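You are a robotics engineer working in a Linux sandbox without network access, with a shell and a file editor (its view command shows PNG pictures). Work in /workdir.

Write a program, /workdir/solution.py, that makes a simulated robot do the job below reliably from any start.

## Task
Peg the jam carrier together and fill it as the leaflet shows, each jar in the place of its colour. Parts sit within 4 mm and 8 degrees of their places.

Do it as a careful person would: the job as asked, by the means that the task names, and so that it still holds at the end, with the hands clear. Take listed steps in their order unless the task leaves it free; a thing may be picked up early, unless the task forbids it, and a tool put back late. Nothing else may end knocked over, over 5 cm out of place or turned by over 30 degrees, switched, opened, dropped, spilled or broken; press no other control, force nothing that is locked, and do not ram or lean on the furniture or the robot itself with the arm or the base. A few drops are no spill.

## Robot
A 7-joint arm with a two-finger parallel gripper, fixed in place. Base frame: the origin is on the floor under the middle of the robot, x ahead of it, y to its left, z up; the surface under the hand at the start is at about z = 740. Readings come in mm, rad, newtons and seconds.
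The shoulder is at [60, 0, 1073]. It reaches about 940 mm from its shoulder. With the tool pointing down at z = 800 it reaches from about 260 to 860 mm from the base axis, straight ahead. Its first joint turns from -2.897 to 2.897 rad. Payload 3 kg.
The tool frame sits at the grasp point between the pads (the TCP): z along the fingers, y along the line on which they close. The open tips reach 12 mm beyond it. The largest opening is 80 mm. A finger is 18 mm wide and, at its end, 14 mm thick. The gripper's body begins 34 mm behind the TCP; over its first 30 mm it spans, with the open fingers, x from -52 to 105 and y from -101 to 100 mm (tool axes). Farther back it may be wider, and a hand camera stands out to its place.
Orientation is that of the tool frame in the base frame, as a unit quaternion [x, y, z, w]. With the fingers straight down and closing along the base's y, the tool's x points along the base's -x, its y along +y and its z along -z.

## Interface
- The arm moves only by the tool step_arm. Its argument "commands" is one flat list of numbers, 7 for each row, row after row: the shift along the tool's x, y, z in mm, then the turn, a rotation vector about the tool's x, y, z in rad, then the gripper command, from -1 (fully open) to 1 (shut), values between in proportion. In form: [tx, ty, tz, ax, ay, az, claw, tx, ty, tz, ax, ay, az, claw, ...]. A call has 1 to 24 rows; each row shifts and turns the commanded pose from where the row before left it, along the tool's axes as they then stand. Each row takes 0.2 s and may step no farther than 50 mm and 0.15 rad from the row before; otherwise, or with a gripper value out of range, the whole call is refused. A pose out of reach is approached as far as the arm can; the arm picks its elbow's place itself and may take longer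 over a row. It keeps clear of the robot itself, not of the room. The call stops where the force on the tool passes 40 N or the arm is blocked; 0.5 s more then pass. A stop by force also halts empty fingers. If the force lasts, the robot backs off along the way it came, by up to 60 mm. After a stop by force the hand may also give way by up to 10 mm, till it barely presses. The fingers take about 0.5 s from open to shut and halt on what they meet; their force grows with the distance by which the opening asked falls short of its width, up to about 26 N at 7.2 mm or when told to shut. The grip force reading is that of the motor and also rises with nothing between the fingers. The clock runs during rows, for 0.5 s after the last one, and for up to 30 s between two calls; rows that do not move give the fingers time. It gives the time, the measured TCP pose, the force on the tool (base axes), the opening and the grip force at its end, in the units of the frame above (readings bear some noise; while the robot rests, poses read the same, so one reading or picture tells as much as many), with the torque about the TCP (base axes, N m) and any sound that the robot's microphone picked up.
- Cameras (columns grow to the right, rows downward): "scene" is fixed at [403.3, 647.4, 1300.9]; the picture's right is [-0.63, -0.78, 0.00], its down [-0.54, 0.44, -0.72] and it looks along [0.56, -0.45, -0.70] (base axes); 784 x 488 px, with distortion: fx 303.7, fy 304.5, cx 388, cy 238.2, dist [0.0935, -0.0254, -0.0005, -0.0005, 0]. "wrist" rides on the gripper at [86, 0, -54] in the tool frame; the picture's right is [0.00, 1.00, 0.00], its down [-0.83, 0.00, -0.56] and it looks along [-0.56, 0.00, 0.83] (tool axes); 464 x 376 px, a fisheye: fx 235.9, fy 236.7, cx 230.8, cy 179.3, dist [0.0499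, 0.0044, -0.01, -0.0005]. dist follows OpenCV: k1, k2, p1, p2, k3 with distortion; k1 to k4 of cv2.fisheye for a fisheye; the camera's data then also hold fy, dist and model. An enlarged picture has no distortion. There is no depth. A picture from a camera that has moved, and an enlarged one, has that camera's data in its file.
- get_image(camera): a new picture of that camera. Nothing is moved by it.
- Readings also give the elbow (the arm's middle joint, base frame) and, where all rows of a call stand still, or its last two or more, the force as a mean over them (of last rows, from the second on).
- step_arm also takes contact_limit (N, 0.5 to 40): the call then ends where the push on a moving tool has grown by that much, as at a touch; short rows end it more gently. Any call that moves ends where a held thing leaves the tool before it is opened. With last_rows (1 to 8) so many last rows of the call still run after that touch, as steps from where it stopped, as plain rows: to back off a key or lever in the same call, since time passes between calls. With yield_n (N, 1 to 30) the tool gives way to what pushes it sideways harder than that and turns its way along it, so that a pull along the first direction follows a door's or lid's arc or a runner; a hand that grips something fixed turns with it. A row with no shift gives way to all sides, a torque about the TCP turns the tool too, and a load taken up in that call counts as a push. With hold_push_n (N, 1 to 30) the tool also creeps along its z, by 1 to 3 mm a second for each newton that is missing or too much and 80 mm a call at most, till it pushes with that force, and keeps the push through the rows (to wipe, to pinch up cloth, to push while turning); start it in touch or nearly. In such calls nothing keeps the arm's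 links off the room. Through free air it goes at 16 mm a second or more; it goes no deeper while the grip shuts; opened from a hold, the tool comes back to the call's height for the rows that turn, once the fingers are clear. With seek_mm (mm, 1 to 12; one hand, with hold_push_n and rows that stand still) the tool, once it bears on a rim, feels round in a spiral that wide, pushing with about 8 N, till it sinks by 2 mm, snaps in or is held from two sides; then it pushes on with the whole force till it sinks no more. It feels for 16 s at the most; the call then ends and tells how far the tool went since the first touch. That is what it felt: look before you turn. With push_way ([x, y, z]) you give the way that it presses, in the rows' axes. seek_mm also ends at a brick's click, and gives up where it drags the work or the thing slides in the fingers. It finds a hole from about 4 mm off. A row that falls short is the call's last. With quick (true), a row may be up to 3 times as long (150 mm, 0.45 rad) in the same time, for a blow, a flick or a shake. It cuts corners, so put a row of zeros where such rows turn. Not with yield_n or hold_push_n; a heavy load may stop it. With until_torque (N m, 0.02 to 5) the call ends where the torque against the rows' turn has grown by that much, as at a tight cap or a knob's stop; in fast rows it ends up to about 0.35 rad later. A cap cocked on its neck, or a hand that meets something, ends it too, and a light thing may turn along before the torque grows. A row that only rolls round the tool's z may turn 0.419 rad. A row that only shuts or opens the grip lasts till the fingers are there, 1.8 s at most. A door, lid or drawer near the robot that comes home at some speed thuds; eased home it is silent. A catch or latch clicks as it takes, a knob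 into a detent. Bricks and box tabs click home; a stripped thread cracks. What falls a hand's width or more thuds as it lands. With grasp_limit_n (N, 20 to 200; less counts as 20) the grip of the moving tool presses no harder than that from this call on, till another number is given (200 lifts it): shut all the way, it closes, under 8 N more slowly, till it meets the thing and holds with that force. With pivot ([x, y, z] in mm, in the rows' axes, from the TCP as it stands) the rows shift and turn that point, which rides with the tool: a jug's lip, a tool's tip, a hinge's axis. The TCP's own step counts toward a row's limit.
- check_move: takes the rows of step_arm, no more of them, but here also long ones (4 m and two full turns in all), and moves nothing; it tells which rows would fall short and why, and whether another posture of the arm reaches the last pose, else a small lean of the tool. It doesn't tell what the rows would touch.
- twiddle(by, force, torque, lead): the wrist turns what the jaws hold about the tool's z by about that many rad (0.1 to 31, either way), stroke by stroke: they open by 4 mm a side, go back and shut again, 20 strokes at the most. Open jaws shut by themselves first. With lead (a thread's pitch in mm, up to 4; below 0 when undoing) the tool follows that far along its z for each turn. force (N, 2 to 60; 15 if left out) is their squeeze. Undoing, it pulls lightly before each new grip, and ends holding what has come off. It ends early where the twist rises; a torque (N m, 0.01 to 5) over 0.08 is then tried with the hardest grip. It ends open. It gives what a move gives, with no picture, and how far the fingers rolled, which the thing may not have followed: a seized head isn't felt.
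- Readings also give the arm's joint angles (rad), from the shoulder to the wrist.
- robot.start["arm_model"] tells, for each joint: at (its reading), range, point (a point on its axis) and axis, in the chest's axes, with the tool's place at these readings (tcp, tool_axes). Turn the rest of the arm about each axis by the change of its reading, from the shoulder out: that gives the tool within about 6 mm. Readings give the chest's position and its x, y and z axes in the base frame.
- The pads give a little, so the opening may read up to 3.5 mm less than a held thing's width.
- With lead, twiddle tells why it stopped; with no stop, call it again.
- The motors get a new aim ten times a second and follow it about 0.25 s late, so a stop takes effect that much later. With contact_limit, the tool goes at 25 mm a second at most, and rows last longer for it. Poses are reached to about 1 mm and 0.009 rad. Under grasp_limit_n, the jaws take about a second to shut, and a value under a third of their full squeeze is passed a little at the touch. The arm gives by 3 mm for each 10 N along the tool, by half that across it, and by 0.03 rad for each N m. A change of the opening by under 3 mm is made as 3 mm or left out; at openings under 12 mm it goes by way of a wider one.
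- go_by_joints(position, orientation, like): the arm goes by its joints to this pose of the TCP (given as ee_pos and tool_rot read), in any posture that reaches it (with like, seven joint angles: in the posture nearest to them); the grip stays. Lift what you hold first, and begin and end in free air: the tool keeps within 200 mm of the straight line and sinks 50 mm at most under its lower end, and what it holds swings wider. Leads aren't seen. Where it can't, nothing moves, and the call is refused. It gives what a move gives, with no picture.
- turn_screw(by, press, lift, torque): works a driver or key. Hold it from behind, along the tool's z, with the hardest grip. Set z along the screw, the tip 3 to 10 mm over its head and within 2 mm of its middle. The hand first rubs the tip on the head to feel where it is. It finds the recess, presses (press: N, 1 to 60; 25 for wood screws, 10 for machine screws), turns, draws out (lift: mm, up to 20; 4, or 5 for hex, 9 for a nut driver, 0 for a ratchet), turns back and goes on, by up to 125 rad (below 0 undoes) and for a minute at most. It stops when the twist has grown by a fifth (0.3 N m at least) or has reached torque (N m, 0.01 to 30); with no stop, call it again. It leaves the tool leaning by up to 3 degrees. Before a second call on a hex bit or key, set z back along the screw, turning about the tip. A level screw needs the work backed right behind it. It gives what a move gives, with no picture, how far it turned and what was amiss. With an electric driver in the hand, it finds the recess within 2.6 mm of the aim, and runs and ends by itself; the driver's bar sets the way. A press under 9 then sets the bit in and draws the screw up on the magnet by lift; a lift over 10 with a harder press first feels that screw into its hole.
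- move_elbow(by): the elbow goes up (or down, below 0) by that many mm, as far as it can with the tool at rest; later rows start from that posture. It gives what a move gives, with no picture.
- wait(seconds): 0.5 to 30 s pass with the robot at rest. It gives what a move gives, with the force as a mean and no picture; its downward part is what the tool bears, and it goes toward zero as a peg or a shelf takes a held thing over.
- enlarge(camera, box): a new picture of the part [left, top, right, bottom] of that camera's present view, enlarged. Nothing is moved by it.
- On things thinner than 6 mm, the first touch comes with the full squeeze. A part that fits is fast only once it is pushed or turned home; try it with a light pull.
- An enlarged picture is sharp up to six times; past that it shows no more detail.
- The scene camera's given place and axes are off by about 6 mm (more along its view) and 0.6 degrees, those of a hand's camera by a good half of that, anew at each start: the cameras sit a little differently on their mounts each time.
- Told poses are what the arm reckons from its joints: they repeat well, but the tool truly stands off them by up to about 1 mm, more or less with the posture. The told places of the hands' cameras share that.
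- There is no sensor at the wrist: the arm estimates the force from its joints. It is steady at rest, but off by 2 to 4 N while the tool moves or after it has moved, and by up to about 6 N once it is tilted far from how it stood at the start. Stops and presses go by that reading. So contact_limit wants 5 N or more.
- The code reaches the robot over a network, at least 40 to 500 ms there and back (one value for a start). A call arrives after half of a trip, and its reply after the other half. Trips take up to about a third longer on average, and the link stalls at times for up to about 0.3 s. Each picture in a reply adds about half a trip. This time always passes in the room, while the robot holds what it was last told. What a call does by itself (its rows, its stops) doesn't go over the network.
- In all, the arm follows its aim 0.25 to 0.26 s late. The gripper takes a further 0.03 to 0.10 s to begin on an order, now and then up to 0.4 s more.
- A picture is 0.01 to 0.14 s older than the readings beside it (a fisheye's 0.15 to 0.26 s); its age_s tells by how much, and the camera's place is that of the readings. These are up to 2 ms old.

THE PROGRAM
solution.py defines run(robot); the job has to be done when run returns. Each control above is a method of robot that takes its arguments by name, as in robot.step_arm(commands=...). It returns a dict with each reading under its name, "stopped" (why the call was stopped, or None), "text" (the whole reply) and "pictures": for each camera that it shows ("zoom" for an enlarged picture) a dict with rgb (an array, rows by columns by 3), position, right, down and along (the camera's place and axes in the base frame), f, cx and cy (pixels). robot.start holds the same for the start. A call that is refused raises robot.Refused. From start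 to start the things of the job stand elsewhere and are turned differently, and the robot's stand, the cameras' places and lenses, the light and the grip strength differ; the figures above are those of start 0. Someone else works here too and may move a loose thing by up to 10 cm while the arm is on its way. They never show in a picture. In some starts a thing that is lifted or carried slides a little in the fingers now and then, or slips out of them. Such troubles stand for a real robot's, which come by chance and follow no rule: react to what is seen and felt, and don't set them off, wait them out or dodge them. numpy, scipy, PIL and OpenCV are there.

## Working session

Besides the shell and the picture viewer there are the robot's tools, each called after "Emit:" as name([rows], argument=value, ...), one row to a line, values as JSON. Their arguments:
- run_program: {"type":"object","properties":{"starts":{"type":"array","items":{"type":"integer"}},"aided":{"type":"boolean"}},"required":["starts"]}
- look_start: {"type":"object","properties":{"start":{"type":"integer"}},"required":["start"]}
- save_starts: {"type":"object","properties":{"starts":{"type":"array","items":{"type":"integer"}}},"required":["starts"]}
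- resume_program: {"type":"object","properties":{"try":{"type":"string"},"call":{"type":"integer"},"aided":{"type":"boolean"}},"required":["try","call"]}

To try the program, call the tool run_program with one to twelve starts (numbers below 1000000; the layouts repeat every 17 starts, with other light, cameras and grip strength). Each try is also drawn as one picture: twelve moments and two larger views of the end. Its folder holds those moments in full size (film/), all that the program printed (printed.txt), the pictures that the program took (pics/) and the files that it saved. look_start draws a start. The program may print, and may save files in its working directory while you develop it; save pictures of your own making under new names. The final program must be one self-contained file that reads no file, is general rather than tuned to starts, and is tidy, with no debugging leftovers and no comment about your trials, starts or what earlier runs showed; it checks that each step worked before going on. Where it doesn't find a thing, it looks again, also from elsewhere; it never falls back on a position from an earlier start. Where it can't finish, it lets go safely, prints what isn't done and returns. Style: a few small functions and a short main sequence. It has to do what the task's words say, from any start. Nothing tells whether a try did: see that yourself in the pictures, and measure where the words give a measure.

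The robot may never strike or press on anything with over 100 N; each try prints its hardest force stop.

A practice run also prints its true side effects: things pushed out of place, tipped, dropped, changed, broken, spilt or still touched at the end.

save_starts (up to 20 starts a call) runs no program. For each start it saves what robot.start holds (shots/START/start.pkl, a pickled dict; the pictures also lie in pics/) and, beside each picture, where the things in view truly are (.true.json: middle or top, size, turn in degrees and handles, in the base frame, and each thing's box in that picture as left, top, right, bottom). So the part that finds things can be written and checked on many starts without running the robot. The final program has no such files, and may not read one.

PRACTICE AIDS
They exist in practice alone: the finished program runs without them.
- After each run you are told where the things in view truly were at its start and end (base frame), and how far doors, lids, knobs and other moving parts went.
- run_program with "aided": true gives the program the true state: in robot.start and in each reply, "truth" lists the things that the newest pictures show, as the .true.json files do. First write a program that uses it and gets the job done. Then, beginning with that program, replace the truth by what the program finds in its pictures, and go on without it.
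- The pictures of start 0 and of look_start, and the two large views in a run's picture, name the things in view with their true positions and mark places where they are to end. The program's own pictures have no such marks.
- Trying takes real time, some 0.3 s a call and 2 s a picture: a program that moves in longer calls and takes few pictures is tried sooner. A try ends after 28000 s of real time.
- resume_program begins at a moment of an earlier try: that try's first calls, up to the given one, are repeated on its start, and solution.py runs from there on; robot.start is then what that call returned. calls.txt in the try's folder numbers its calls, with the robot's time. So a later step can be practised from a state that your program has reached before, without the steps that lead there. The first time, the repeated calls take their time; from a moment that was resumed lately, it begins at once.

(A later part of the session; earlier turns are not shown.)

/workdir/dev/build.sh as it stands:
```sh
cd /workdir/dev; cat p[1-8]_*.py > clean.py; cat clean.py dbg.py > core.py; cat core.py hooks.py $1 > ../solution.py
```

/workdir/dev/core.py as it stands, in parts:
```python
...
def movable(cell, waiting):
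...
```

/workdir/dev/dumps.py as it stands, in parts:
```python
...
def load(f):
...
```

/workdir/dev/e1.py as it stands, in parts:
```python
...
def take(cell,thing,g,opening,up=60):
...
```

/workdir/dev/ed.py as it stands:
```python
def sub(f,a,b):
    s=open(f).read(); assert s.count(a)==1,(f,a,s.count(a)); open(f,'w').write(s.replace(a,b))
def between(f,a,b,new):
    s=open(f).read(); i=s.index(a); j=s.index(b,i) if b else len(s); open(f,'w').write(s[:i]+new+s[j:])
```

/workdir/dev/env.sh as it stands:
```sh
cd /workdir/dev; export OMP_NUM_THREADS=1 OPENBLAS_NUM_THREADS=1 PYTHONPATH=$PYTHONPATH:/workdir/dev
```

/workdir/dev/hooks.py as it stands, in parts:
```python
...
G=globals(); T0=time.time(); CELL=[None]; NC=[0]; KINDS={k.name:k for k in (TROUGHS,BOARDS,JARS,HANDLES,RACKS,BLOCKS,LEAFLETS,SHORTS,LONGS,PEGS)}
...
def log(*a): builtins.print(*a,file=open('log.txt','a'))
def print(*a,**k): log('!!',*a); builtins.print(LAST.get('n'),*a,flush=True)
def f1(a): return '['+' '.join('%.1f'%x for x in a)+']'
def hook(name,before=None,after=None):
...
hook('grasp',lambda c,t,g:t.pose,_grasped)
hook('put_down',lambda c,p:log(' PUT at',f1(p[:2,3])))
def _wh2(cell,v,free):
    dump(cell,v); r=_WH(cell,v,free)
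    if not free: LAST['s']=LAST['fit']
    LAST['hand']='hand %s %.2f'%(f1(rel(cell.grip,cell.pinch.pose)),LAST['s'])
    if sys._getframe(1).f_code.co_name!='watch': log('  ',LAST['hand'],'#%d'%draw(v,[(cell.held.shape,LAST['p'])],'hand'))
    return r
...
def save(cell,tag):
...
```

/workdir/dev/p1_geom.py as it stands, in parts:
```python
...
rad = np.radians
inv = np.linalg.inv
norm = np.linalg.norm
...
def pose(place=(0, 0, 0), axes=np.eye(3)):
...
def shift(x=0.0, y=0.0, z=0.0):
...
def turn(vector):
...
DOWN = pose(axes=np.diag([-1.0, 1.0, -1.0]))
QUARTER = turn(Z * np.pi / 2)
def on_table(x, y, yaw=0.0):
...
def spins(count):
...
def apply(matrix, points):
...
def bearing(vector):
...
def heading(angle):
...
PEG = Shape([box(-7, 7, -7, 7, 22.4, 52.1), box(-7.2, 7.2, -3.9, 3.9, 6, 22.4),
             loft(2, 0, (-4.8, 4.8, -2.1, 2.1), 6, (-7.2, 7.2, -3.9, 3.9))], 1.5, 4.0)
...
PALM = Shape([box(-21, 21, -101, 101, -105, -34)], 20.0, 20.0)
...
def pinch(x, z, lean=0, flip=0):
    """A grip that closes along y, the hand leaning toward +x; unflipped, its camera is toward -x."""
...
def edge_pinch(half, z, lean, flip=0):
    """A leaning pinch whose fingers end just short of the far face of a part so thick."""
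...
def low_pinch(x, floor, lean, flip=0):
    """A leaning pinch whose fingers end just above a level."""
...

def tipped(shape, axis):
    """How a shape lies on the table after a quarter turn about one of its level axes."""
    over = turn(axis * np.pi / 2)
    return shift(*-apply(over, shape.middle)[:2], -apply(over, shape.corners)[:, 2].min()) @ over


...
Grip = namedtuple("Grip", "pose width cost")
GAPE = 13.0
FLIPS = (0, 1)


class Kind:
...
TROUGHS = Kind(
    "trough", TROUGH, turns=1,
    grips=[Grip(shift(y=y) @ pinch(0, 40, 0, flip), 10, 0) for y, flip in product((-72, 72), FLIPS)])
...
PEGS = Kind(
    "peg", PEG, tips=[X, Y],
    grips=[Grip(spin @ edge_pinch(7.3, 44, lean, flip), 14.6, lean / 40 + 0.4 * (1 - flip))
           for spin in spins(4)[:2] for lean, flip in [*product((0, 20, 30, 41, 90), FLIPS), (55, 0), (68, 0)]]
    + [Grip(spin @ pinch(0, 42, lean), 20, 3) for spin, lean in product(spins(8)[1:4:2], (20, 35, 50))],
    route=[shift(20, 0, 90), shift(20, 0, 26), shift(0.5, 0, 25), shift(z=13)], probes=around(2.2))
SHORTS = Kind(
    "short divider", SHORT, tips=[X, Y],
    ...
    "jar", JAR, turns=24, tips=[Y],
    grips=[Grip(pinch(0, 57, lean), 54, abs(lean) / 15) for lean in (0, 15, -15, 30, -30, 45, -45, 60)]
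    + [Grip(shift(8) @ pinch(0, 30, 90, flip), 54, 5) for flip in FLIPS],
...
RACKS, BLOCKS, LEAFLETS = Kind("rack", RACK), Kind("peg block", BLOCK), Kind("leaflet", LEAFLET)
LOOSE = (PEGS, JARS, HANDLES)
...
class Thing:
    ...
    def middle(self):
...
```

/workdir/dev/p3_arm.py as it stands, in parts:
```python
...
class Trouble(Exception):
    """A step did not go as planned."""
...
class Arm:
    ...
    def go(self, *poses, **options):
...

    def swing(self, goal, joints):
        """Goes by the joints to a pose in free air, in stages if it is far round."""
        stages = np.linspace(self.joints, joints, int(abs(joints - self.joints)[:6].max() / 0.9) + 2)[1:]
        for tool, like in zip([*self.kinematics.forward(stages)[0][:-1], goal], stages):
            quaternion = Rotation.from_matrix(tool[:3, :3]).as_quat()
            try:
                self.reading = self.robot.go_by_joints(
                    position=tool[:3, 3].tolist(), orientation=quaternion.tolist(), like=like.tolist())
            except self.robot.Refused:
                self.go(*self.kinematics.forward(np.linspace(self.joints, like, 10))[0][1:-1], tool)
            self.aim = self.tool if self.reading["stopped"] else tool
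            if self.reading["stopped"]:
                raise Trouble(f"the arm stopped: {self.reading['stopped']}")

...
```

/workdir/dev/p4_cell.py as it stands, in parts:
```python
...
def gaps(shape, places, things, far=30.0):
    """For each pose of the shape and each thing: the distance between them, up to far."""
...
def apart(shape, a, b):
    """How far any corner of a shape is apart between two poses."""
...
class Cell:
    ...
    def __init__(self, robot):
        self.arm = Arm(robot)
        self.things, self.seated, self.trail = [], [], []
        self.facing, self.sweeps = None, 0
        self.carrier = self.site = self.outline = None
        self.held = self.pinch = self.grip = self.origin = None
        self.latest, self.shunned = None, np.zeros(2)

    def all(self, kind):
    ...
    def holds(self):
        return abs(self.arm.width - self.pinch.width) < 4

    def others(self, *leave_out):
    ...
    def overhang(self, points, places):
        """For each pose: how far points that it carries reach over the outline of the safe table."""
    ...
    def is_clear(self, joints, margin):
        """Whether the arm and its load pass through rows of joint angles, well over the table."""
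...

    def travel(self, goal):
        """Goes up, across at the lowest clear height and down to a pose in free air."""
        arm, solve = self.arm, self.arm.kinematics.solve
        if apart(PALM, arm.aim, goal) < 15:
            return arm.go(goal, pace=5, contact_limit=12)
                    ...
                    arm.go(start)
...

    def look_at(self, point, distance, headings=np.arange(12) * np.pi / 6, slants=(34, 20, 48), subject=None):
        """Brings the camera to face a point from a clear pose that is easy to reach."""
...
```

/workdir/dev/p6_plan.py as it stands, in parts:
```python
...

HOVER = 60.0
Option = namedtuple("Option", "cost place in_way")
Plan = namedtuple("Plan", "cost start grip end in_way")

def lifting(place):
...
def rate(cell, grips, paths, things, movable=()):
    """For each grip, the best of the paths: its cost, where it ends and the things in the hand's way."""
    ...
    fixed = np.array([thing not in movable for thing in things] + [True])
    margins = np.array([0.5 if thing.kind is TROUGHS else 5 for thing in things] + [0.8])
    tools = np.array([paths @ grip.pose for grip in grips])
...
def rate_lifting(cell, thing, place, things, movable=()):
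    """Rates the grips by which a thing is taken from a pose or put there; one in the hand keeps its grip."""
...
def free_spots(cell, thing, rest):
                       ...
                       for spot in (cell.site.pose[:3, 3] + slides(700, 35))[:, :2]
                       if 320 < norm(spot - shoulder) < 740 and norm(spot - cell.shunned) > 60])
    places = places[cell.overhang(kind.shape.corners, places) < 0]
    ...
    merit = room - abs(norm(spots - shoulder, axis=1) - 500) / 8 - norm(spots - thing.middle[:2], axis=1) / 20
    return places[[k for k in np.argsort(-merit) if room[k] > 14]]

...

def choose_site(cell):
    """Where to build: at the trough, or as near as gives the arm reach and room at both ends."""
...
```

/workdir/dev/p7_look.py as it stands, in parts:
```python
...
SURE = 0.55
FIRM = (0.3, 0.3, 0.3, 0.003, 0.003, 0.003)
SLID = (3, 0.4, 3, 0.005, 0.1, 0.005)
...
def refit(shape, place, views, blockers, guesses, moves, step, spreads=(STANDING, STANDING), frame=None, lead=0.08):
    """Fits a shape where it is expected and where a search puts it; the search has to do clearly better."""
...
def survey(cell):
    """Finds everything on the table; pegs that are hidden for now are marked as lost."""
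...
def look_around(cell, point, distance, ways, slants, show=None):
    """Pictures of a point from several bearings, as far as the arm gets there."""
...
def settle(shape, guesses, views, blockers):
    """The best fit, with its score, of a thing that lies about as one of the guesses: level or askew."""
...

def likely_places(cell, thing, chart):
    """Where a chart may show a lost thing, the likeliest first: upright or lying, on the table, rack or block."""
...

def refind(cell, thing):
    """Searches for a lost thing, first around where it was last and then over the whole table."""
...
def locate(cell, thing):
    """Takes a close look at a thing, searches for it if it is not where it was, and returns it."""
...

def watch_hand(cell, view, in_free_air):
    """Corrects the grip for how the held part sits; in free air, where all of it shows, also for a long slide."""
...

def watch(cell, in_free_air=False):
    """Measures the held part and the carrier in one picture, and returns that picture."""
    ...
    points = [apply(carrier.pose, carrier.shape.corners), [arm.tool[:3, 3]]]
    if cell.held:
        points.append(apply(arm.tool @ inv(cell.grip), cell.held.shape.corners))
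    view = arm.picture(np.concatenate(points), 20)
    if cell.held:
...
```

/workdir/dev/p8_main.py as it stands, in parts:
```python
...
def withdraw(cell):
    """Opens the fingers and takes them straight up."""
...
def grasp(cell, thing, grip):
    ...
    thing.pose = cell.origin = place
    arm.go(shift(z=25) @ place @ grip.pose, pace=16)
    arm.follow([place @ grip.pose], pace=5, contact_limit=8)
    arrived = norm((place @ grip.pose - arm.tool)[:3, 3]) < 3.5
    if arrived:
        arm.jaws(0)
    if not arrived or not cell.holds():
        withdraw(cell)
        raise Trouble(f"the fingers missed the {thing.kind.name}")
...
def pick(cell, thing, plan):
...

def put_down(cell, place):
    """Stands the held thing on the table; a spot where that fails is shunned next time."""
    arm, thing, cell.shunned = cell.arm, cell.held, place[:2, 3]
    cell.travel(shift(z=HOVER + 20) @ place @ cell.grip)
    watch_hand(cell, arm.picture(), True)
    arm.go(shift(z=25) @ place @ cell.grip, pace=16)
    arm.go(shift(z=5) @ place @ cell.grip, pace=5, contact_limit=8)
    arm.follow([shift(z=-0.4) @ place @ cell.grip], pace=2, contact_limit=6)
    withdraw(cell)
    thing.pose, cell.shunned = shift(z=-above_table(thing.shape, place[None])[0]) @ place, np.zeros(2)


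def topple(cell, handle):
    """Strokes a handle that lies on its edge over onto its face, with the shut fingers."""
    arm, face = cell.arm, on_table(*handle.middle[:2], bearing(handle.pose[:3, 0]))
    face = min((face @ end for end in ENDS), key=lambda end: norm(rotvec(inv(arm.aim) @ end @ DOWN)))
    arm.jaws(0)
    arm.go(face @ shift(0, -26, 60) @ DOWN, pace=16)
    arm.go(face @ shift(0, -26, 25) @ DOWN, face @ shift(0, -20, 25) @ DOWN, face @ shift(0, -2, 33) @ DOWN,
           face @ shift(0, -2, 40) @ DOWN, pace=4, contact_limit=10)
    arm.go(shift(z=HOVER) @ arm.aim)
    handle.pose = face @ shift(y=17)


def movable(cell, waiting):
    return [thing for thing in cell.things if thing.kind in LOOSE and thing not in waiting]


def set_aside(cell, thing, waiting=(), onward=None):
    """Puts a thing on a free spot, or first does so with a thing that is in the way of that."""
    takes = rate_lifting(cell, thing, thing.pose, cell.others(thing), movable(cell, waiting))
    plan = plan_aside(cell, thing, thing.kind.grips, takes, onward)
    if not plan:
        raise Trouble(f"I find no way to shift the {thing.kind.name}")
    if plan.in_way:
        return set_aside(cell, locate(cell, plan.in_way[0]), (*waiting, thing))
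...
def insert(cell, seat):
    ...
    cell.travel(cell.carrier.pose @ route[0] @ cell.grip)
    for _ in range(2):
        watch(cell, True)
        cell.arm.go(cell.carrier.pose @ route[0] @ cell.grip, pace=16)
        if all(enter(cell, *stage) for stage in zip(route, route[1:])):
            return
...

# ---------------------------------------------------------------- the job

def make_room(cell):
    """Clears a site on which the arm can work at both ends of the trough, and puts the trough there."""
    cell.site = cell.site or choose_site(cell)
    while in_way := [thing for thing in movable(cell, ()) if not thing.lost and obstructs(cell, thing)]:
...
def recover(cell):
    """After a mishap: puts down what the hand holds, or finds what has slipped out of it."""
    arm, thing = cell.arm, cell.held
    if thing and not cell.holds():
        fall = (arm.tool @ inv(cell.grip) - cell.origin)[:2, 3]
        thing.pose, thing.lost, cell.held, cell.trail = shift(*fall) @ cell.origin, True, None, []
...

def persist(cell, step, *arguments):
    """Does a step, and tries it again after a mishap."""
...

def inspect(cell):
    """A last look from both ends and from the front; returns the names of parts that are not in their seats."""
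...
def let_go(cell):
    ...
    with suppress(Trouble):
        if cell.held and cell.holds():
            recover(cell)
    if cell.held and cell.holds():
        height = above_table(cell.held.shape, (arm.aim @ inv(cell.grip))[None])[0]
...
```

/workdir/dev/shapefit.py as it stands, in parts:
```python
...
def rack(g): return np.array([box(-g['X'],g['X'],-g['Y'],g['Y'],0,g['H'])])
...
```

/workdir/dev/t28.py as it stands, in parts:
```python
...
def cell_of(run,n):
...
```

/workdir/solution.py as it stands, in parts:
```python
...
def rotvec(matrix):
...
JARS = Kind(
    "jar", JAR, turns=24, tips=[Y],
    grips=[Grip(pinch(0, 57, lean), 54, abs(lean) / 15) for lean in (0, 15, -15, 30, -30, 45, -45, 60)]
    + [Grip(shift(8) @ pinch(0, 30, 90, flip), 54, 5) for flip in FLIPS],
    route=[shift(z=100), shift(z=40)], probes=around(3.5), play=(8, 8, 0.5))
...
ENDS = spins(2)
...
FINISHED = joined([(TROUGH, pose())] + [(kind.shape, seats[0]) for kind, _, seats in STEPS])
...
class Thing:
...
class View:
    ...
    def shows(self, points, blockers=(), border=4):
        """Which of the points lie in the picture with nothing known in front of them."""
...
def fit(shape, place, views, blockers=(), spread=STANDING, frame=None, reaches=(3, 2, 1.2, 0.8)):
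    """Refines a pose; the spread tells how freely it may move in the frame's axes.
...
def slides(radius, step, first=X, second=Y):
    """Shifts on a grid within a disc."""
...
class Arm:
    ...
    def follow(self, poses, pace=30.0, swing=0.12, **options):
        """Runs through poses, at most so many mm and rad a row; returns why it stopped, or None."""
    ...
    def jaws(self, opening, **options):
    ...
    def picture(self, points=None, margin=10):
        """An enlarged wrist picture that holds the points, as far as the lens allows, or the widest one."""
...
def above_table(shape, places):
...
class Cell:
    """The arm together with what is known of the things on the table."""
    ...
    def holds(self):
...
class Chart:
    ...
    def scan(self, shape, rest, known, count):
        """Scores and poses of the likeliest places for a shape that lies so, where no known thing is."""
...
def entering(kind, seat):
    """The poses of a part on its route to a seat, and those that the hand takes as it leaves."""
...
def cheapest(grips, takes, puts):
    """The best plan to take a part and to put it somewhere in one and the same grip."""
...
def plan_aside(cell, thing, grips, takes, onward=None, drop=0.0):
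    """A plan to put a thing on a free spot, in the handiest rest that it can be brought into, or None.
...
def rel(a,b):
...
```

```bash
cd /workdir/dev; . ./env.sh; cat > /tmp/e.py <<'E'
from ed import *
# grips
sub('p1_geom.py','''    grips=[Grip(spin @ edge_pinch(7.3, 44, lean, flip), 14.6''','''    grips=[Grip(spin @ edge_pinch(7.3, 39, lean, flip), 14.6''')
sub('p1_geom.py','''Grip(spin @ pinch(0, 42, lean), 20, 3)''','''Grip(spin @ pinch(0, 39, lean), 20, 3)''')
sub('p1_geom.py','''    grips=[Grip(pinch(0, 57, lean), 54, abs(lean) / 15) for lean in (0, 15, -15, 30, -30, 45, -45, 60)]''',
'''    grips=[Grip(pinch(0, 54 if lean else 51, lean), 54, abs(lean) / 15) for lean in (0, 15, -15, 30, -30, 45, -45, 60)]''')
sub('p1_geom.py','''def tipped(shape, axis):''','''def fingertip(lean, flip):
    """How the shut fingers rest on a point: upright with their ends, or leaning with their lowest edge."""
    edge = 11 * np.sin(rad(lean)) - 9 * np.cos(rad(lean))
    return low_pinch(edge if lean else 5, -1.5, lean, flip)


def tipped(shape, axis):''')
sub('p1_geom.py','''FLIPS = (0, 1)
''','''FLIPS = (0, 1)
TOUCHES = [Grip(fingertip(lean, flip), -GAPE, lean / 40) for lean, flip in product((0, 20, 40, 55), FLIPS)]
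''')
# cell
sub('p4_cell.py','''        self.latest, self.shunned = None, np.zeros(2)
''','''        self.latest, self.shunned = None, []
''')
sub('p4_cell.py','''        return abs(self.arm.width - self.pinch.width) < 4
''','''        return self.held is not None and self.arm.width > 2
''')
between('p4_cell.py','    def travel(self, goal):','    def look_at','''    def cross(self, goal):
        """Goes up, across at the lowest clear height and down to a pose; returns whether there was such a way."""
        arm, solve = self.arm, self.arm.kinematics.solve
        levels = min(arm.aim[2, 3], goal[2, 3]) + np.arange(0, 400, 20)
        starts, ends = (np.array([shift(z=max(0, level - tool[2, 3])) @ tool for level in levels])
                        for tool in (arm.aim, goal))
        (firsts, rising), (lasts, sinking) = solve(starts, arm.joints), solve(ends, solve([goal])[0][0])
        rising[starts[:, 2, 3] == arm.aim[2, 3]] = 0
        for margin, k in product((22, 10), np.flatnonzero(rising + sinking < np.inf)):
            stretch = abs(lasts[k] - firsts[k]) @ (700, 600, 400, 450, 250, 300, 200)
            if self.is_clear(np.linspace(firsts[k], lasts[k], int(stretch / 30) + 2), min(margin, 4 + stretch / 10)):
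                if starts[k, 2, 3] > arm.aim[2, 3]:
                    arm.go(starts[k])
                arm.swing(ends[k], lasts[k])
                if ends[k, 2, 3] > goal[2, 3]:
                    arm.lower(goal)
                return True
        return False

    def travel(self, goal):
        """Goes to a pose in free air: directly, or by way of a high pose near the robot."""
        arm, shoulder = self.arm, self.arm.kinematics.shoulder
        if apart(PALM, arm.aim, goal) < 15:
            return arm.lower(goal)
        detour = on_table(*shoulder[:2], bearing(goal[:3, 3] + arm.aim[:3, 3] - 2 * shoulder)) @ shift(450, 0, 380) @ DOWN
        if not (self.cross(goal) or self.cross(detour) and self.cross(goal)):
            raise Trouble("there is no clear way")

''')
sub('p3_arm.py','''    def swing(self, goal, joints):''','''    def lower(self, goal):
        """Goes slowly to a pose among the things, ready to stop at a touch."""
        self.go(goal, pace=10, contact_limit=14)

    def swing(self, goal, joints):''')
# plan
sub('p6_plan.py','''    margins = np.array([0.5 if thing.kind is TROUGHS else 5 for thing in things] + [0.8])''',
'''    margins = np.array([MARGINS.get(thing.kind, 5) for thing in things] + [0.8])''')
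sub('p6_plan.py','''HOVER = 60.0
''','''HOVER = 60.0
MARGINS = {TROUGHS: 0.5, RACKS: 1.5, BLOCKS: 1.5}
''')
sub('p6_plan.py','''                       if 320 < norm(spot - shoulder) < 740 and norm(spot - cell.shunned) > 60])''','''                       if 320 < norm(spot - shoulder) < 740])''')
sub('p6_plan.py','''    return places[[k for k in np.argsort(-merit) if room[k] > 14]]''','''    for spot in cell.shunned:
        merit -= np.maximum(0, 180 - norm(spots - spot[:2], axis=1)) / 3
    return places[[k for k in np.argsort(-merit) if room[k] > 14]]''')
sub('p6_plan.py','''def choose_site(cell):''','''def plan_drag(cell, thing):
    """The tool's poses to draw a thing with the shut fingers to where it has more room, or None."""
    things, points = cell.others(thing), apply(thing.pose, thing.shape.skin)
    points = points[norm(points[:, :2] - thing.middle[:2], axis=1) < 24]
    spot = pose(np.append(points[points[:, 2] > points[:, 2].max() - 1].mean(0)[:2], points[:, 2].max()))
    moves = np.array([[shift(*heading(way) * far * share) for share in np.linspace(0, 1, 7)]
                      for way, far in product(np.arange(16) * np.pi / 8, (45, 90))])
    room = gaps(thing.shape, (moves @ thing.pose).reshape(-1, 4, 4), things, 120.0).reshape(len(moves), 7, -1)
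    ends = moves[:, -1] @ thing.pose
    free = (room > np.minimum(room[:, :1], 3) - 1.5).all((1, 2)) & (cell.overhang([thing.shape.middle], ends) < 0)
    merit = room[:, -1].min(1) - abs(norm(ends[:, :2, 3] - cell.arm.kinematics.shoulder[:2], axis=1) - 520) / 4
    for k in [k for k in np.argsort(-merit) if free[k]][:6]:
        path = np.array([*lifting(spot), *moves[k, 2::2] @ spot, shift(z=HOVER) @ moves[k, -1] @ spot])
        options = rate(cell, TOUCHES, [path @ spin for spin in spins(16)], things)
        touch, option = min(zip(TOUCHES, options), key=lambda pair: pair[0].cost + pair[1].cost)
        if option.cost < np.inf:
            return path @ inv(path[-1]) @ option.place @ touch.pose
    return None


def choose_site(cell):''')
E
python3 /tmp/e.py; sh build.sh; cat > t32.py <<'E'
from t28 import *
rng=np.random.default_rng(0); out=[]
for run,n in (('024_start5',18),('024_start1',5),('024_start2',4),('024_start9',17),('024_start11',3),('024_start8',6),('024_start6',5),('024_start4',3)):
    c=cell_of(run,n); pg=c.all(PEGS)[0]; things=c.others(pg); fixed=[t for t in things if t.kind not in LOOSE and t.kind is not LEAFLETS]; cnt=0
    while cnt<12:
        k=rng.integers(2); xy=c.carrier.middle[:2]+rng.uniform(-330,330,2); place=on_table(*xy,rng.uniform(0,6.28))@PEGS.rests[2-k]
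        g=gaps(PEG,place[None],things,60.)[0]
        if g.min()<0 or min(x for x,t in zip(g,things) if t in fixed)>=40 or c.overhang(PEG.corners,place[None])[0]>25 or norm(xy-(60,0))>720: continue
        cnt+=1; pg.pose=place; t0=time.time(); log=[]
        for it in range(4):
            if min(o.cost for o in rate_lifting(c,pg,pg.pose,things,movable(c,(pg,))))<np.inf: log.append('grip'); break
            p=plan_drag(c,pg)
            if p is None: log.append('STUCK'); break
            mv=(p[-2]-p[2])[:3,3]; pg.pose=shift(*mv)@pg.pose; log.append('d%d/%d'%(norm(mv),np.degrees(np.arccos(min(1,-p[0,2,2])))+.5))
        out.append(log[-1]); print(things[g.argmin()].kind.name[:4],round(g.min()),*log,'%.0fs'%(time.time()-t0),end=' | ',flush=True)
print({k:out.count(k) for k in set(out)})
E
time python3 t32.py
```

```text
trou 28 d90/0 d45/0 grip 9s | trou 22 grip 0s | trou 18 d90/0 d90/0 d90/0 d90/0 16s | trou 20 STUCK 26s | peg  26 grip 0s | trou 5 d90/0 grip 6s | peg  12 grip 1s | rack 38 d44/0 d90/0 grip 7s | peg  15 d90/0 grip 2s | trou 11 STUCK 20s | trou 33 grip 0s | trou 28 grip 0s | rack 17 grip 1s | trou 26 d45/0 d44/0 d44/0 d44/0 13s | trou 5 d89/0 d45/0 d45/0 d45/0 11s | trou 8 d45/0 grip 4s | hand 7 grip 1s | trou 19 d90/0 grip 3s | trou 23 d89/0 d90/0 d45/0 d44/0 16s | trou 22 d90/0 grip 4s | hand 11 d89/0 d45/0 d45/0 d45/0 15s | jar 24 d90/0 grip 4s | trou 2 grip 1s | trou 17 grip 1s | rack 19 d89/0 d44/0 d90/0 d45/0 13s | jar 25 STUCK 13s | rack 7 d44/0 d90/0 d45/0 d45/0 13s | rack 5 d45/0 d89/0 grip 6s | trou 8 grip 0s | trou 3 STUCK 14s | rack 16 d44/0 d90/0 d45/0 grip 7s | jar 1 STUCK 13s | hand 18 d45/0 grip 3s | trou 0 d90/40 grip 7s | trou 31 STUCK 14s | peg  5 d44/0 d90/0 grip 5s | trou 20 d45/0 grip 5s | rack 9 d90/0 d90/0 d45/0 d44/0 16s | rack 1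 d90/40 d90/0 grip 8s | rack 11 d45/0 grip 5s | trou 31 grip 0s | peg  15 d90/0 d45/0 d44/0 d45/0 15s | rack 13 d90/0 grip 2s | trou 24 d90/0 grip 5s | trou 32 d89/0 grip 3s | trou 19 d44/0 d90/0 d45/0 d45/0 17s | trou 1 d89/55 grip 5s | peg  5 d90/20 d89/20 grip 8s | trou 3 grip 1s | trou 32 d44/0 grip 10s | trou 12 grip 1s | trou 2 d90/0 grip 5s | trou 10 d90/0 d44/0 d44/0 d44/0 13s | trou 29 d89/0 d89/0 d45/0 d90/0 15s | trou 0 STUCK 11s | rack 7 d90/0 grip 2s | trou 11 STUCK 15s | trou 31 grip 1s | trou 1 STUCK 15s | peg 18 grip 0s | trou 23 grip 1s | trou 11 d90/0 grip 6s | trou 26 d90/0 grip 4s | trou 31 d90/0 d45/0 grip 7s | trou 30 grip 1s | trou 30 grip 0s | trou 11 STUCK 15s | trou 19 d45/0 d45/0 d45/0 d45/0 14s | trou 3 grip 1s | trou 8 grip 1s | trou 9 d90/0 grip 3s | jar 35 d90/0 grip 4s | rack 6 grip 1s | rack 17 grip 0s | peg  4 d45/0 d90/0 grip 5s | trou 5 grip 0s | peg 15 d45/0 d45/0 grip 7s | trou 2 d45/20 d44/0 d90/0 grip 14s | trou 21 d90/0 grip 4s | rack 17 grip 0s | trou 4 d45/20 d45/0 d45/0 d45/0 8s | peg  1 d90/0 d90/0 grip 4s | peg  16 grip 0s | peg 7 d90/0 d45/0 d45/0 d45/0 10s | hand 0 STUCK 1s | rack 31 grip 0s | jar 22 d44/0 d45/0 grip 7s | rack 31 grip 1s | trou 13 grip 0s | trou 17 d44/0 d45/0 grip 8s | 
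Still running in the background as job /tmp/bash_jobs.1000/7d82ce551ab9 (pid 7251).
```

```bash
kill -- -$(cat /tmp/bash_jobs.1000/7d82ce551ab9/pid) 2>/dev/null; cd /workdir/dev; . ./env.sh; cat > /tmp/e.py <<'E'
from ed import *
sub('p1_geom.py','''TOUCHES = [Grip(fingertip(lean, flip), -GAPE, lean / 40) for lean, flip in product((0, 20, 40, 55), FLIPS)]
''','''TOUCHES = [Grip(spin @ fingertip(lean, flip), -GAPE, lean / 40)
           for spin, lean, flip in product(spins(16), (0, 20, 40, 55), FLIPS)]
''')
sub('p1_geom.py','''product(spins(8)[1:4:2], (20, 35, 50))],''','''product(spins(8)[1:4:2], (20, 35, 50))]
    + [Grip(spin @ shift(z=26) @ turn(Y * np.pi / 2) @ QUARTER @ pinch(0, 8.2 if lean else 5.5, lean, flip), 52, 4)
       for spin, lean, flip in product(spins(4)[:2], (0, 25, -25), FLIPS)],''')
between('p6_plan.py','def plan_drag','def choose_site','''def plan_drag(cell, thing):
    """The tool's poses to draw a thing with the shut fingers to where it can be gripped, or None."""
    things, points = cell.others(thing), apply(thing.pose, thing.shape.skin)
    points = points[norm(points[:, :2] - thing.middle[:2], axis=1) < 24]
    spot = pose(np.append(points[points[:, 2] > points[:, 2].max() - 1].mean(0)[:2], points[:, 2].max()))
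    touches = [touch for touch, option in zip(TOUCHES, rate(cell, TOUCHES, [lifting(spot)], things)) if option.cost < np.inf]
    for far in (50, 100, 160, 230) if touches else ():
        moves = np.array([[shift(*heading(way) * along) for along in np.linspace(0, far, far // 12)]
                          for way in np.arange(24) * np.pi / 12])
        ends = moves[:, -1] @ thing.pose
        room = gaps(thing.shape, (moves @ thing.pose).reshape(-1, 4, 4), things, 120.0).reshape(24, far // 12, -1)
        free = (room > np.minimum(room[:, :1], 3) - 1.5).all((1, 2)) & (cell.overhang([thing.shape.middle], ends) < 0)
        for k in [k for k in np.argsort(-room[:, -1].min(1)) if free[k]]:
            path = np.array([*lifting(spot), *moves[k, ::-2][::-1] @ spot, shift(z=HOVER) @ moves[k, -1] @ spot])
            takes = rate_lifting(cell, thing, ends[k], things, [other for other in things if other.kind in LOOSE])
            if min(take.cost for take in takes) < np.inf:
                costs = [touch.cost + option.cost for touch, option in zip(touches, rate(cell, touches, [path], things))]
                if min(costs) < np.inf:
                    return path @ touches[np.argmin(costs)].pose
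    return None


''')
E
python3 /tmp/e.py; sh build.sh; sed -i 's/cnt<12/cnt<8/; s/log.append(.STUCK.); break/log.append("STUCK%s"%rel(c.carrier.pose,pg.pose@shift(z=26))[:2].round()); break/' t32.py; time timeout 550 python3 t32.py
```

```text
trou 28 d50/0 grip 7s | trou 22 grip 1s | trou 18 d49/0 grip 7s | trou 20 STUCK[-174.  -18.] 4s | peg  26 grip 0s | trou 5 d49/0 grip 7s | peg  12 grip 1s | rack 38 d49/0 grip 7s | jar 7 grip 0s | rack 11 grip 1s | trou 34 grip 1s | rack 17 grip 1s | trou 26 grip 1s | trou 5 d49/0 grip 5s | trou 8 d50/0 grip 4s | hand 7 grip 1s | trou 22 grip 1s | rack 5 d49/0 grip 6s | rack 10 grip 0s | trou 24 grip 1s | trou 33 grip 1s | trou 18 grip 1s | rack 19 d100/0 grip 6s | jar 25 grip 1s | rack 10 d50/40 grip 7s | trou 32 grip 1s | trou 23 grip 2s | trou 30 grip 1s | trou 35 grip 1s | peg  13 d49/0 grip 6s | trou 11 grip 1s | peg  13 grip 0s | rack 0 d49/0 grip 3s | trou 27 grip 1s | hand 17 grip 1s | trou 21 STUCK[174.   7.] 27s | trou 26 grip 1s | hand 0 grip 1s | rack 14 grip 0s | peg 26 grip 0s | jar 7 grip 0s | peg 23 grip 1s | trou 34 grip 1s | trou 21 d49/0 grip 4s | trou 3 d49/0 grip 4s | trou 37 grip 1s | trou 13 grip 1s | trou 37 grip 1s | trou 4 STUCK[ 49. 106.] 2s | trou 4 d50/0 grip 3s | trou 3 STUCK[131.   3.] 3s | trou 2 d49/20 grip 3s | peg 4 d49/0 grip 5s | peg  9 d49/0 grip 3s | jar 2 STUCK[140.  87.] 2s | trou 29 grip 1s | peg  9 d50/0 grip 3s | rack 12 grip 1s | trou 2 grip 1s | trou 19 grip 1s | rack 3 STUCK[-130. -136.] 7s | rack 9 grip 1s | peg  0 d49/0 grip 4s | trou 18 grip 1s | {'STUCK[-174.  -18.]': 1, 'STUCK[140.  87.]': 1, 'STUCK[ 49. 106.]': 1, 'STUCK[174.   7.]': 1, 'STUCK[-130. -136.]': 1, 'grip': 58, 'STUCK[131.   3.]': 1}
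real	2m50.808s
user	2m50.209s
sys	0m0.196s
```

```bash
cd /workdir/runs; for s in 1 2 4 5 6 8 9 11; do awk '/^PICK/{k=$2" "$3; f=1} /hand \[/{ if(f){ match($0,/\] [0-9.]+/); print k, substr($0,RSTART+2,RLENGTH-2); f=0} }' 024_start$s/log.txt; done | sed 's/ grip//; s/ red\| purple\| orange//' | sort | awk '{k=$1; a[k]=a[k]" "$NF} END{for(k in a) print k":"substr(a[k],1,90)}'; python3 - <<'E'
import json,glob
for i in range(17):
    import pickle
    L,_=pickle.load(open(f'/workdir/dev/surv{i}.pkl','rb'))
    print(i,[(n,round(p[0,3]),round(p[1,3]),'lost' if l else '') for n,p,c,l in L if n=='peg' and (p[2,2]<.5 or l)],end='; ')
E
```

```text
jar: 0.66 0.71 0.72 0.72 0.73 0.73 0.73 0.75 0.77 0.78 0.79 0.79 0.80 0.81 0.82 0.83 0.83 0.83
end: 0.86 0.88 0.89 0.90 0.91 0.92 0.94 0.95 0.95 0.96 0.96 0.96 0.96 0.96 0.96 0.97
trough: 0.79 0.87 0.91 0.92 0.94 0.95
short: 0.76 0.79 0.83 0.85 0.87 0.89 0.89 0.90 0.91 0.92 0.94 0.94 0.94 0.98
long: 0.56 0.84 0.89 0.90 0.98 0.98 0.99
peg: 0.65 0.74 0.76 0.77 0.79 0.79 0.79 0.80 0.81 0.81 0.82 0.82 0.82 0.83 0.83 0.84 0.84 0.85
handle: 0.81 0.84 0.85 0.85 0.86 0.86 0.88 0.90 0.91 0.91 0.92 0.92 0.93 0.95 0.96 0.96
0 []; 1 []; 2 [('peg', 232, 578, 'lost')]; 3 []; 4 []; 5 []; 6 []; 7 []; 8 []; 9 []; 10 []; 11 []; 12 [('peg', 70, 609, 'lost')]; 13 []; 14 []; 15 []; 16 []; 
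```

```bash
cd /workdir/dev; . ./env.sh; cat > /tmp/e.py <<'E'
from ed import *
f='p7_look.py'
between(f,'def likely_places','def refind','''def supports(cell):
    return cell.all(RACKS) + cell.all(BLOCKS)


def may_lie(cell, thing, place):
    """Whether a thing can be at a pose: over the table and in nothing else, though it may be in its rack."""
    solid = [other for other in cell.others() if thing.kind in LOOSE or other.kind is not RACKS]
    return gaps(thing.shape, place[None], solid).min() > -2.5 and cell.overhang([thing.shape.middle], place[None]) < 40


def likely_places(cell, thing, chart):
    """Where a chart may show a lost thing, the likeliest first: upright or lying, on the table, rack or block."""
    shape, tall = thing.shape, cell.others(*supports(cell))
    guesses, found = [(0.7, thing.pose)], []
    for rest, level in product(thing.kind.rests, (0, 16, 26)):
        known = cell.others() if thing.kind in LOOSE and not level else tall
        guesses += [(merit, place) for merit, place in chart.scan(shape, shift(z=level) @ rest, known, 4)
                    if not level or abs(gaps(shape, place[None], supports(cell)).min()) < 5]
    blockers = [(other.shape, other.pose) for other in tall]
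    for merit, guess in guesses:
        if views := [view for view in chart.views if view.shows(apply(guess, shape.corners), blockers).mean() > 0.5]:
            place, score = settle(shape, [guess], views, blockers)
            if may_lie(cell, thing, place):
                found.append((merit * score, place))
    return [place for _, place in sorted(found, key=lambda entry: -entry[0])]


def examine(cell, thing, place):
    """Looks closely at where a lost thing may lie, perhaps end for end or rolled over; returns whether it does."""
    shape, middle = thing.shape, pose(apply(place, thing.shape.middle))
    ways = bearing(middle[:3, 3] - cell.arm.kinematics.shoulder) + np.array([0, 1.1, -1.1])
    views = look_around(cell, middle[:3, 3], 240 + 0.7 * shape.radius, ways, (30, 18, 42),
                        middle[:3, 3] + (shape.radius + 20) * np.vstack([np.eye(3), -np.eye(3)]))
    guesses = [middle @ end @ inv(middle) @ place @ roll for end in ENDS for roll in spins(4)[:1 + (shape is PEG)]]
    place, score = settle(shape, guesses, views, cell.blockers()) if views else (place, 0)
    if score > SURE and may_lie(cell, thing, place):
        thing.pose, thing.lost = place, False
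    return not thing.lost


''')
between(f,'def watch_hand','def watch(','''def watch_hand(cell, view, path=None):
    """Corrects the grip for how the held part sits, and returns how well it shows.

    In free air, with a path ahead, it also looks for a long slide, and whether the hand can still follow that path.
    """
    part, tool = cell.held, view.tool
    if not cell.holds():
        raise Trouble(f"the {part.kind.name} has slipped out of the fingers")
    place, blockers = tool @ inv(cell.grip), cell.blockers(part)
    if path:
        step = 2.5 / norm(part.shape.corners - cell.grip[:3, 3], axis=1).max()
        guesses = [tool @ turn(Y * angle) @ inv(cell.grip) for angle in np.arange(-0.35, 0.35, step)]
        place, score = refit(part.shape, place, [view], blockers, guesses,
                             slides(28, 1.3, tool[:3, 0], tool[:3, 2]), 1.3, (FIRM, SLID), tool,
                             lead=0.17 if part.kind in (PEGS, JARS) else 0.07)
    else:
        place, score = fit(part.shape, place, [view], blockers, FIRM, tool)
    if score > SURE:
        part.pose, cell.grip = place, inv(place) @ tool
    slide = inv(cell.pinch.pose) @ cell.grip
    if path and (norm(slide[:3, 3]) > 4.5 or norm(rotvec(slide)) > 0.1):
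        cell.pinch = cell.pinch._replace(pose=cell.grip)
        if rate(cell, [cell.pinch], [path], cell.others(part))[0].cost == np.inf:
            raise Trouble(f"the {part.kind.name} has slid in the fingers")
    return score


''')
sub(f,'def watch(cell, in_free_air=False):','def watch(cell, path=None):')
sub(f,'''    if cell.held:
        watch_hand(cell, view, in_free_air)
''','''    if cell.held and watch_hand(cell, view, path) < 0.4 and path:
        raise Trouble(f"I cannot see how the {cell.held.kind.name} sits in the fingers")
''')
f='p8_main.py'
sub(f,'''    arm.go(shift(z=25) @ place @ grip.pose, pace=16)
    arm.follow([place @ grip.pose], pace=5, contact_limit=8)
''','''    arm.follow([shift(z=25) @ place @ grip.pose, place @ grip.pose], pace=10, contact_limit=8)
''')
sub(f,'''    if arrived:
        arm.jaws(0)
    if not arrived or not cell.holds():
''','''    if not arrived or abs(arm.jaws(0) - grip.width) > 5:
''')
between(f,'def put_down','def topple','''def put_down(cell, place):
    """Stands the held thing on the table; a spot where that fails is shunned next time."""
    arm, thing = cell.arm, cell.held
    cell.shunned.append(place[:3, 3])
    cell.travel(shift(z=HOVER + 20) @ place @ cell.grip)
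    watch_hand(cell, arm.picture(), lifting(place))
    arm.follow([shift(z=height) @ place @ cell.grip for height in (HOVER, 5)], pace=10, contact_limit=8)
    if not cell.holds() or arm.tool[2, 3] > (place @ cell.grip)[2, 3] + 30:
        raise Trouble(f"the {thing.kind.name} did not come down")
    arm.follow([shift(z=-0.4) @ place @ cell.grip], pace=2, contact_limit=6)
    withdraw(cell)
    cell.shunned.pop()
    thing.pose = shift(z=-above_table(thing.shape, place[None])[0]) @ place


def drag(cell, thing):
    """Lays the shut fingers on a thing that cannot be gripped where it is, and draws it out."""
    arm, path = cell.arm, plan_drag(cell, thing)
    if path is None:
        raise Trouble(f"I find no way to shift the {thing.kind.name}")
    arm.jaws(0)
    cell.travel(path[0])
    arm.go(shift(z=6) @ path[2], pace=10, contact_limit=8)
    arm.follow([shift(z=-5) @ path[2]], pace=0.5, contact_limit=5)
    start = arm.tool
    arm.follow([shift(*(path[-2] - path[2])[:3, 3] - Z) @ start], pace=5, contact_limit=20)
    thing.pose = shift(*(arm.tool - start)[:2, 3]) @ thing.pose
    arm.go(shift(z=HOVER) @ arm.aim, pace=15)


''')
sub(f,'''    arm.go(face @ shift(0, -26, 60) @ DOWN, pace=16)
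''','''    arm.lower(face @ shift(0, -26, 60) @ DOWN)
''')
sub(f,'''    plan = plan_aside(cell, thing, thing.kind.grips, takes, onward)
    if not plan:
        raise Trouble(f"I find no way to shift the {thing.kind.name}")
''','''    cell.shunned += [other.middle for other in (thing, *waiting) if waiting]
    plan = plan_aside(cell, thing, thing.kind.grips, takes, onward)
    if not plan:
        return drag(cell, thing)
''')
sub(f,'''    for _ in range(2):
        watch(cell, True)
        cell.arm.go(cell.carrier.pose @ route[0] @ cell.grip, pace=16)
''','''    for _ in range(2):
        watch(cell, entering(kind, cell.carrier.pose @ seat))
        cell.arm.lower(cell.carrier.pose @ route[0] @ cell.grip)
''')
sub(f,'''    if thing and not cell.holds():
        fall''','''    if thing and arm.jaws(0) <= 2:
        fall''')
between(f,'def persist','def inspect','''def review(cell):
    """Looks again at the carrier and at the loose things near the hand, in case one is not where it was."""
    near = [thing for thing in movable(cell, ()) if norm((thing.middle - cell.arm.tool[:3, 3])[:2]) < 300]
    for thing in [cell.carrier] + [thing for thing in near if not thing.lost]:
        with suppress(Trouble):
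            locate(cell, thing)


def persist(cell, step, *arguments):
    """Does a step, and tries it again after a mishap."""
    cell.shunned = []
    for attempt in range(1, ATTEMPTS + 1):
        try:
            recover(cell)
            if attempt % 3 == 0:
                review(cell)
            return step(cell, *arguments)
        except Trouble as trouble:
            if attempt == ATTEMPTS:
                raise
            print(f"{trouble}; trying again")


''')
sub(f,'''# ---------------------------------------------------------------- the job
''','''# ---------------------------------------------------------------- the job

ATTEMPTS = 12

''')
sub(f,'''        if cell.held and cell.holds():
            recover(cell)
    if cell.held and cell.holds():''','''        if cell.holds():
            recover(cell)
    if cell.holds():''')
f='hooks.py'
sub(f,'def _wh2(cell,v,free):','def _wh2(cell,v,free=None):')
sub(f,'''hook('put_down',''','''hook('drag',lambda c,t:log('DRAG',t.kind.name,f1(t.middle[:2]),'call',NC[0]),lambda s,r,c,t:log('  dragged to',f1(t.middle[:2])))
hook('review',lambda c:log('REVIEW'))
hook('put_down',''')
E
python3 /tmp/e.py; cat > x_drag.py <<'E'

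# ---- DEV ONLY: drag experiment
def _exp(cell):
    arm=cell.arm; cell.site=Thing(TROUGHS,cell.carrier.pose,FINISHED)
    pegs=sorted([p for p in cell.all(PEGS) if not p.lost],key=lambda p:min(t.cost for t in rate_lifting(cell,p,p.pose,cell.others(p))))
    peg=pegs[0]; K=PEGS; rests=K.rests
    locate(cell,peg); K.rests=rests[1+int(cell.carrier.pose[0,3])%2:][:1]; set_aside(cell,peg); K.rests=rests
    for lean in (0,20,40,55,0,40):
        locate(cell,peg); old=peg.pose
        G['TOUCHES']=[Grip(spin @ fingertip(lean, flip), -GAPE, 0) for spin,flip in product(spins(16),FLIPS)]
        try: drag(cell,peg)
        except Trouble as t: print(lean,t); continue
        F=arm.reading['wrist_force']; want=peg.middle; locate(cell,peg)
        print('lean',lean,'want',f1(apply(inv(old),want)-PEG.middle),'got',f1(apply(inv(old),peg.middle)-PEG.middle),'rot',f1(rel(old,peg.pose)[3:]))
    # onto the rack, for pictures
    locate(cell,peg); rack=cell.all(RACKS)[0]; things=cell.others(peg,rack)
    takes=rate_lifting(cell,peg,peg.pose,cell.others(peg))
    for x,y,yaw in product((-20,22,62,-100),(92,-92),(0,.5,-.5,1,-1)):
        place=rack.pose@shift(x,y,18)@turn(Z*yaw)@K.rests[1]
        if gaps(PEG,place[None],things).min()<3: continue
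        plan=cheapest(K.grips,takes,rate_lifting(cell,peg,place,cell.others(peg)))
        if plan.cost<np.inf and not plan.in_way: break
    else: return print('no rack place')
    pick(cell,peg,plan); cell.travel(shift(z=80)@plan.end@cell.grip); arm.lower(plan.end@cell.grip); withdraw(cell)
    print('on rack',f1(peg.middle)); peg.pose=on_table(*peg.middle[:2]+(60,-50)); peg.lost=True; save(cell,50); log('pics from call',NC[0]); locate(cell,peg); print('found',f1(peg.middle))
def _RUN(robot):
    cell=Cell(robot); survey(cell); _exp(cell)
E
sh build.sh x_drag.py; python3 -c "import ast;ast.parse(open('../solution.py').read())"
```

```text
(no output)
```

Emit:
run_program(starts=[3,7,10], aided=true)

```text
start 3: the program ran to its end; ended at 478 s after 272 calls; force stops 0; side effects: none; picture: runs/025_start3/film.png
truly, at the start (base frame, mm): carrier trough middle [306.0, 590.0, 770.0], turned -102.0 degrees; end board middle [-60.0, 482.0, 826.0], turned 1.0 degrees; short divider middle [26.0, 484.0, 763.0], turned 1.0 degrees; end board middle [-18.0, 483.0, 826.0], turned 1.0 degrees; short divider middle [66.0, 485.0, 763.0], turned 1.0 degrees; long divider middle [106.0, 485.0, 763.0], turned 91.0 degrees; handle bar middle [375.0, 382.0, 746.0], turned 172.0 degrees; peg middle [-38.0, 655.0, 766.0], turned 26.0 degrees; peg middle [25.0, 775.0, 766.0], turned -1.0 degrees; peg middle [163.0, 524.0, 766.0], turned 101.0 degrees; peg middle [-95.0, 672.0, 766.0], turned 22.0 degrees; peg middle [130.0, 749.0, 766.0], turned -152.0 degrees; peg middle [167.0, 615.0, 766.0], turned 43.0 degrees; strawberry jam jar middle [669.0, 608.0, 773.0], turned 52.0 degrees; strawberry jam jar middle [456.0, 481.0, 773.0], turned -178.0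 degrees; peach jam jar middle [624.0, 515.0, 773.0], turned -77.0 degrees
truly, at the end (base frame, mm): carrier trough middle [306.0, 590.0, 770.0], turned -102.0 degrees; end board middle [-60.0, 482.0, 826.0], turned 1.0 degrees; short divider middle [26.0, 484.0, 763.0], turned 1.0 degrees; end board middle [-18.0, 483.0, 826.0], turned 1.0 degrees; short divider middle [66.0, 485.0, 763.0], turned 1.0 degrees; long divider middle [106.0, 485.0, 763.0], turned 91.0 degrees; handle bar middle [375.0, 382.0, 746.0], turned 172.0 degrees; peg middle [-38.0, 655.0, 766.0], turned 26.0 degrees; peg middle [31.0, 830.0, 747.0], turned 154.0 degrees; peg middle [163.0, 524.0, 766.0], turned 101.0 degrees; peg middle [-95.0, 672.0, 766.0], turned 22.0 degrees; peg middle [130.0, 749.0, 766.0], turned -152.0 degrees; peg middle [167.0, 615.0, 766.0], turned 43.0 degrees; strawberry jam jar middle [669.0, 608.0, 773.0], turned 52.0 degrees; strawberry jam jar middle [456.0, 481.0, 773.0], turned -178.0 degrees; peach jam jar middle [624.0, 515.0, 773.0], turned -77.0 degrees
None 0 I find no way to shift the peg
None lean 20 want [41.6 0.0 -28.4] got [-8.7 1.0 1.0] rot [0.6 -37.6 0.5]
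None 40 I find no way to shift the peg
None 55 I find no way to shift the peg
None 0 I find no way to shift the peg
None 40 I find no way to shift the peg
None no rack place
None END real 558 calls 272

start 7: the program ran to its end; ended at 620 s after 362 calls; force stops 0; side effects: none; picture: runs/025_start7/film.png
truly, at the start (base frame, mm): carrier trough middle [443.0, 377.0, 770.0], turned -44.0 degrees; end board middle [130.0, 624.0, 826.0], turned -47.0 degrees; short divider middle [189.0, 561.0, 763.0], turned -47.0 degrees; end board middle [159.0, 593.0, 826.0], turned -47.0 degrees; short divider middle [217.0, 532.0, 763.0], turned -47.0 degrees; long divider middle [244.0, 503.0, 763.0], turned 43.0 degrees; handle bar middle [536.0, 449.0, 746.0], turned -45.0 degrees; peg middle [245.0, 751.0, 766.0], turned 25.0 degrees; peg middle [100.0, 681.0, 766.0], turned -112.0 degrees; peg middle [442.0, 607.0, 766.0], turned -65.0 degrees; peg middle [534.0, 573.0, 766.0], turned -88.0 degrees; peg middle [550.0, 499.0, 766.0], turned -148.0 degrees; peg middle [383.0, 830.0, 766.0], turned -145.0 degrees; strawberry jam jar middle [766.0, 326.0, 773.0], turned 169.0 degrees; strawberry jam jar middle [674.0, -44.0, 773.0], turned -119.0 degrees; peach jam jar middle [724.0, 101.0, 773.0], turned 56.0 degrees
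truly, at the end (base frame, mm): carrier trough middle [443.0, 377.0, 770.0], turned -44.0 degrees; end board middle [130.0, 624.0, 826.0], turned -47.0 degrees; short divider middle [189.0, 561.0, 763.0], turned -47.0 degrees; end board middle [159.0, 593.0, 826.0], turned -47.0 degrees; short divider middle [217.0, 532.0, 763.0], turned -47.0 degrees; long divider middle [244.0, 503.0, 763.0], turned 43.0 degrees; handle bar middle [536.0, 449.0, 746.0], turned -45.0 degrees; peg middle [245.0, 751.0, 766.0], turned 25.0 degrees; peg middle [100.0, 681.0, 766.0], turned -112.0 degrees; peg middle [473.0, 631.0, 747.0], turned 107.0 degrees; peg middle [534.0, 573.0, 766.0], turned -88.0 degrees; peg middle [550.0, 499.0, 766.0], turned -148.0 degrees; peg middle [383.0, 830.0, 766.0], turned -145.0 degrees; strawberry jam jar middle [766.0, 326.0, 773.0], turned 169.0 degrees; strawberry jam jar middle [674.0, -44.0, 773.0], turned -119.0 degrees; peach jam jar middle [724.0, 101.0, 773.0], turned 56.0 degrees
None lean 0 want [50.6 -0.0 -2.6] got [23.7 0.0 -0.6] rot [-0.0 -3.3 -0.0]
None lean 20 want [17.9 -0.0 46.3] got [45.4 0.0 -338.9] rot [13.1 -13.1 -89.3]
None 40 I find no way to shift the peg
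None 55 I find no way to shift the peg
None 0 I find no way to shift the peg
None 40 I find no way to shift the peg
None no rack place
None END real 697 calls 362

start 10: the program ran to its end; ended at 602 s after 310 calls; force stops 1, the hardest at 60 N; side effects: none; picture: runs/025_start10/film.png
truly, at the start (base frame, mm): carrier trough middle [466.0, 389.0, 770.0], turned -32.0 degrees; end board middle [59.0, 580.0, 826.0], turned -43.0 degrees; short divider middle [122.0, 522.0, 763.0], turned -43.0 degrees; end board middle [90.0, 551.0, 826.0], turned -43.0 degrees; short divider middle [152.0, 495.0, 763.0], turned -43.0 degrees; long divider middle [181.0, 467.0, 763.0], turned 47.0 degrees; handle bar middle [309.0, 241.0, 746.0], turned -35.0 degrees; peg middle [151.0, 723.0, 766.0], turned 87.0 degrees; peg middle [104.0, 706.0, 766.0], turned 134.0 degrees; peg middle [367.0, 573.0, 766.0], turned 59.0 degrees; peg middle [389.0, 654.0, 766.0], turned -163.0 degrees; peg middle [332.0, 322.0, 766.0], turned -74.0 degrees; peg middle [291.0, 478.0, 766.0], turned 57.0 degrees; strawberry jam jar middle [574.0, 133.0, 773.0], turned 42.0 degrees; strawberry jam jar middle [695.0, 301.0, 773.0], turned 157.0 degrees; peach jam jar middle [843.0, 226.0, 773.0], turned -178.0 degrees
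truly, at the end (base frame, mm): carrier trough middle [466.0, 389.0, 770.0], turned -32.0 degrees; end board middle [59.0, 580.0, 826.0], turned -43.0 degrees; short divider middle [122.0, 522.0, 763.0], turned -43.0 degrees; end board middle [90.0, 551.0, 826.0], turned -43.0 degrees; short divider middle [152.0, 495.0, 763.0], turned -43.0 degrees; long divider middle [181.0, 467.0, 763.0], turned 47.0 degrees; handle bar middle [309.0, 241.0, 746.0], turned -35.0 degrees; peg middle [151.0, 723.0, 766.0], turned 87.0 degrees; peg middle [104.0, 706.0, 766.0], turned 134.0 degrees; peg middle [367.0, 573.0, 766.0], turned 59.0 degrees; peg middle [389.0, 654.0, 766.0], turned -163.0 degrees; peg middle [332.0, 322.0, 766.0], turned -74.0 degrees; peg middle [277.0, 401.0, 747.0], turned 73.0 degrees; strawberry jam jar middle [574.0, 133.0, 773.0], turned 42.0 degrees; strawberry jam jar middle [695.0, 301.0, 773.0], turned 157.0 degrees; peach jam jar middle [843.0, 226.0, 773.0], turned -178.0 degrees
None lean 0 want [-13.3 -0.0 21.6] got [-1.1 0.0 3.4] rot [-0.0 -0.4 0.0]
None lean 20 want [-23.9 -0.0 44.4] got [-3.0 -0.2 10.2] rot [0.0 0.0 -0.0]
None lean 40 want [-23.8 -0.0 44.6] got [15.8 0.2 0.7] rot [2.0 -2.0 -90.0]
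None lean 55 want [0.0 -21.8 45.6] got [0.2 -8.6 18.7] rot [-0.0 0.6 180.0]
None lean 0 want [-0.0 41.4 28.8] got [0.2 3.2 3.9] rot [-0.0 -1.5 180.0]
None lean 40 want [0.0 27.3 42.3] got [-1.1 0.0 3.1] rot [-1.3 -1.3 -179.3]
None no rack place
None END real 663 calls 310
```

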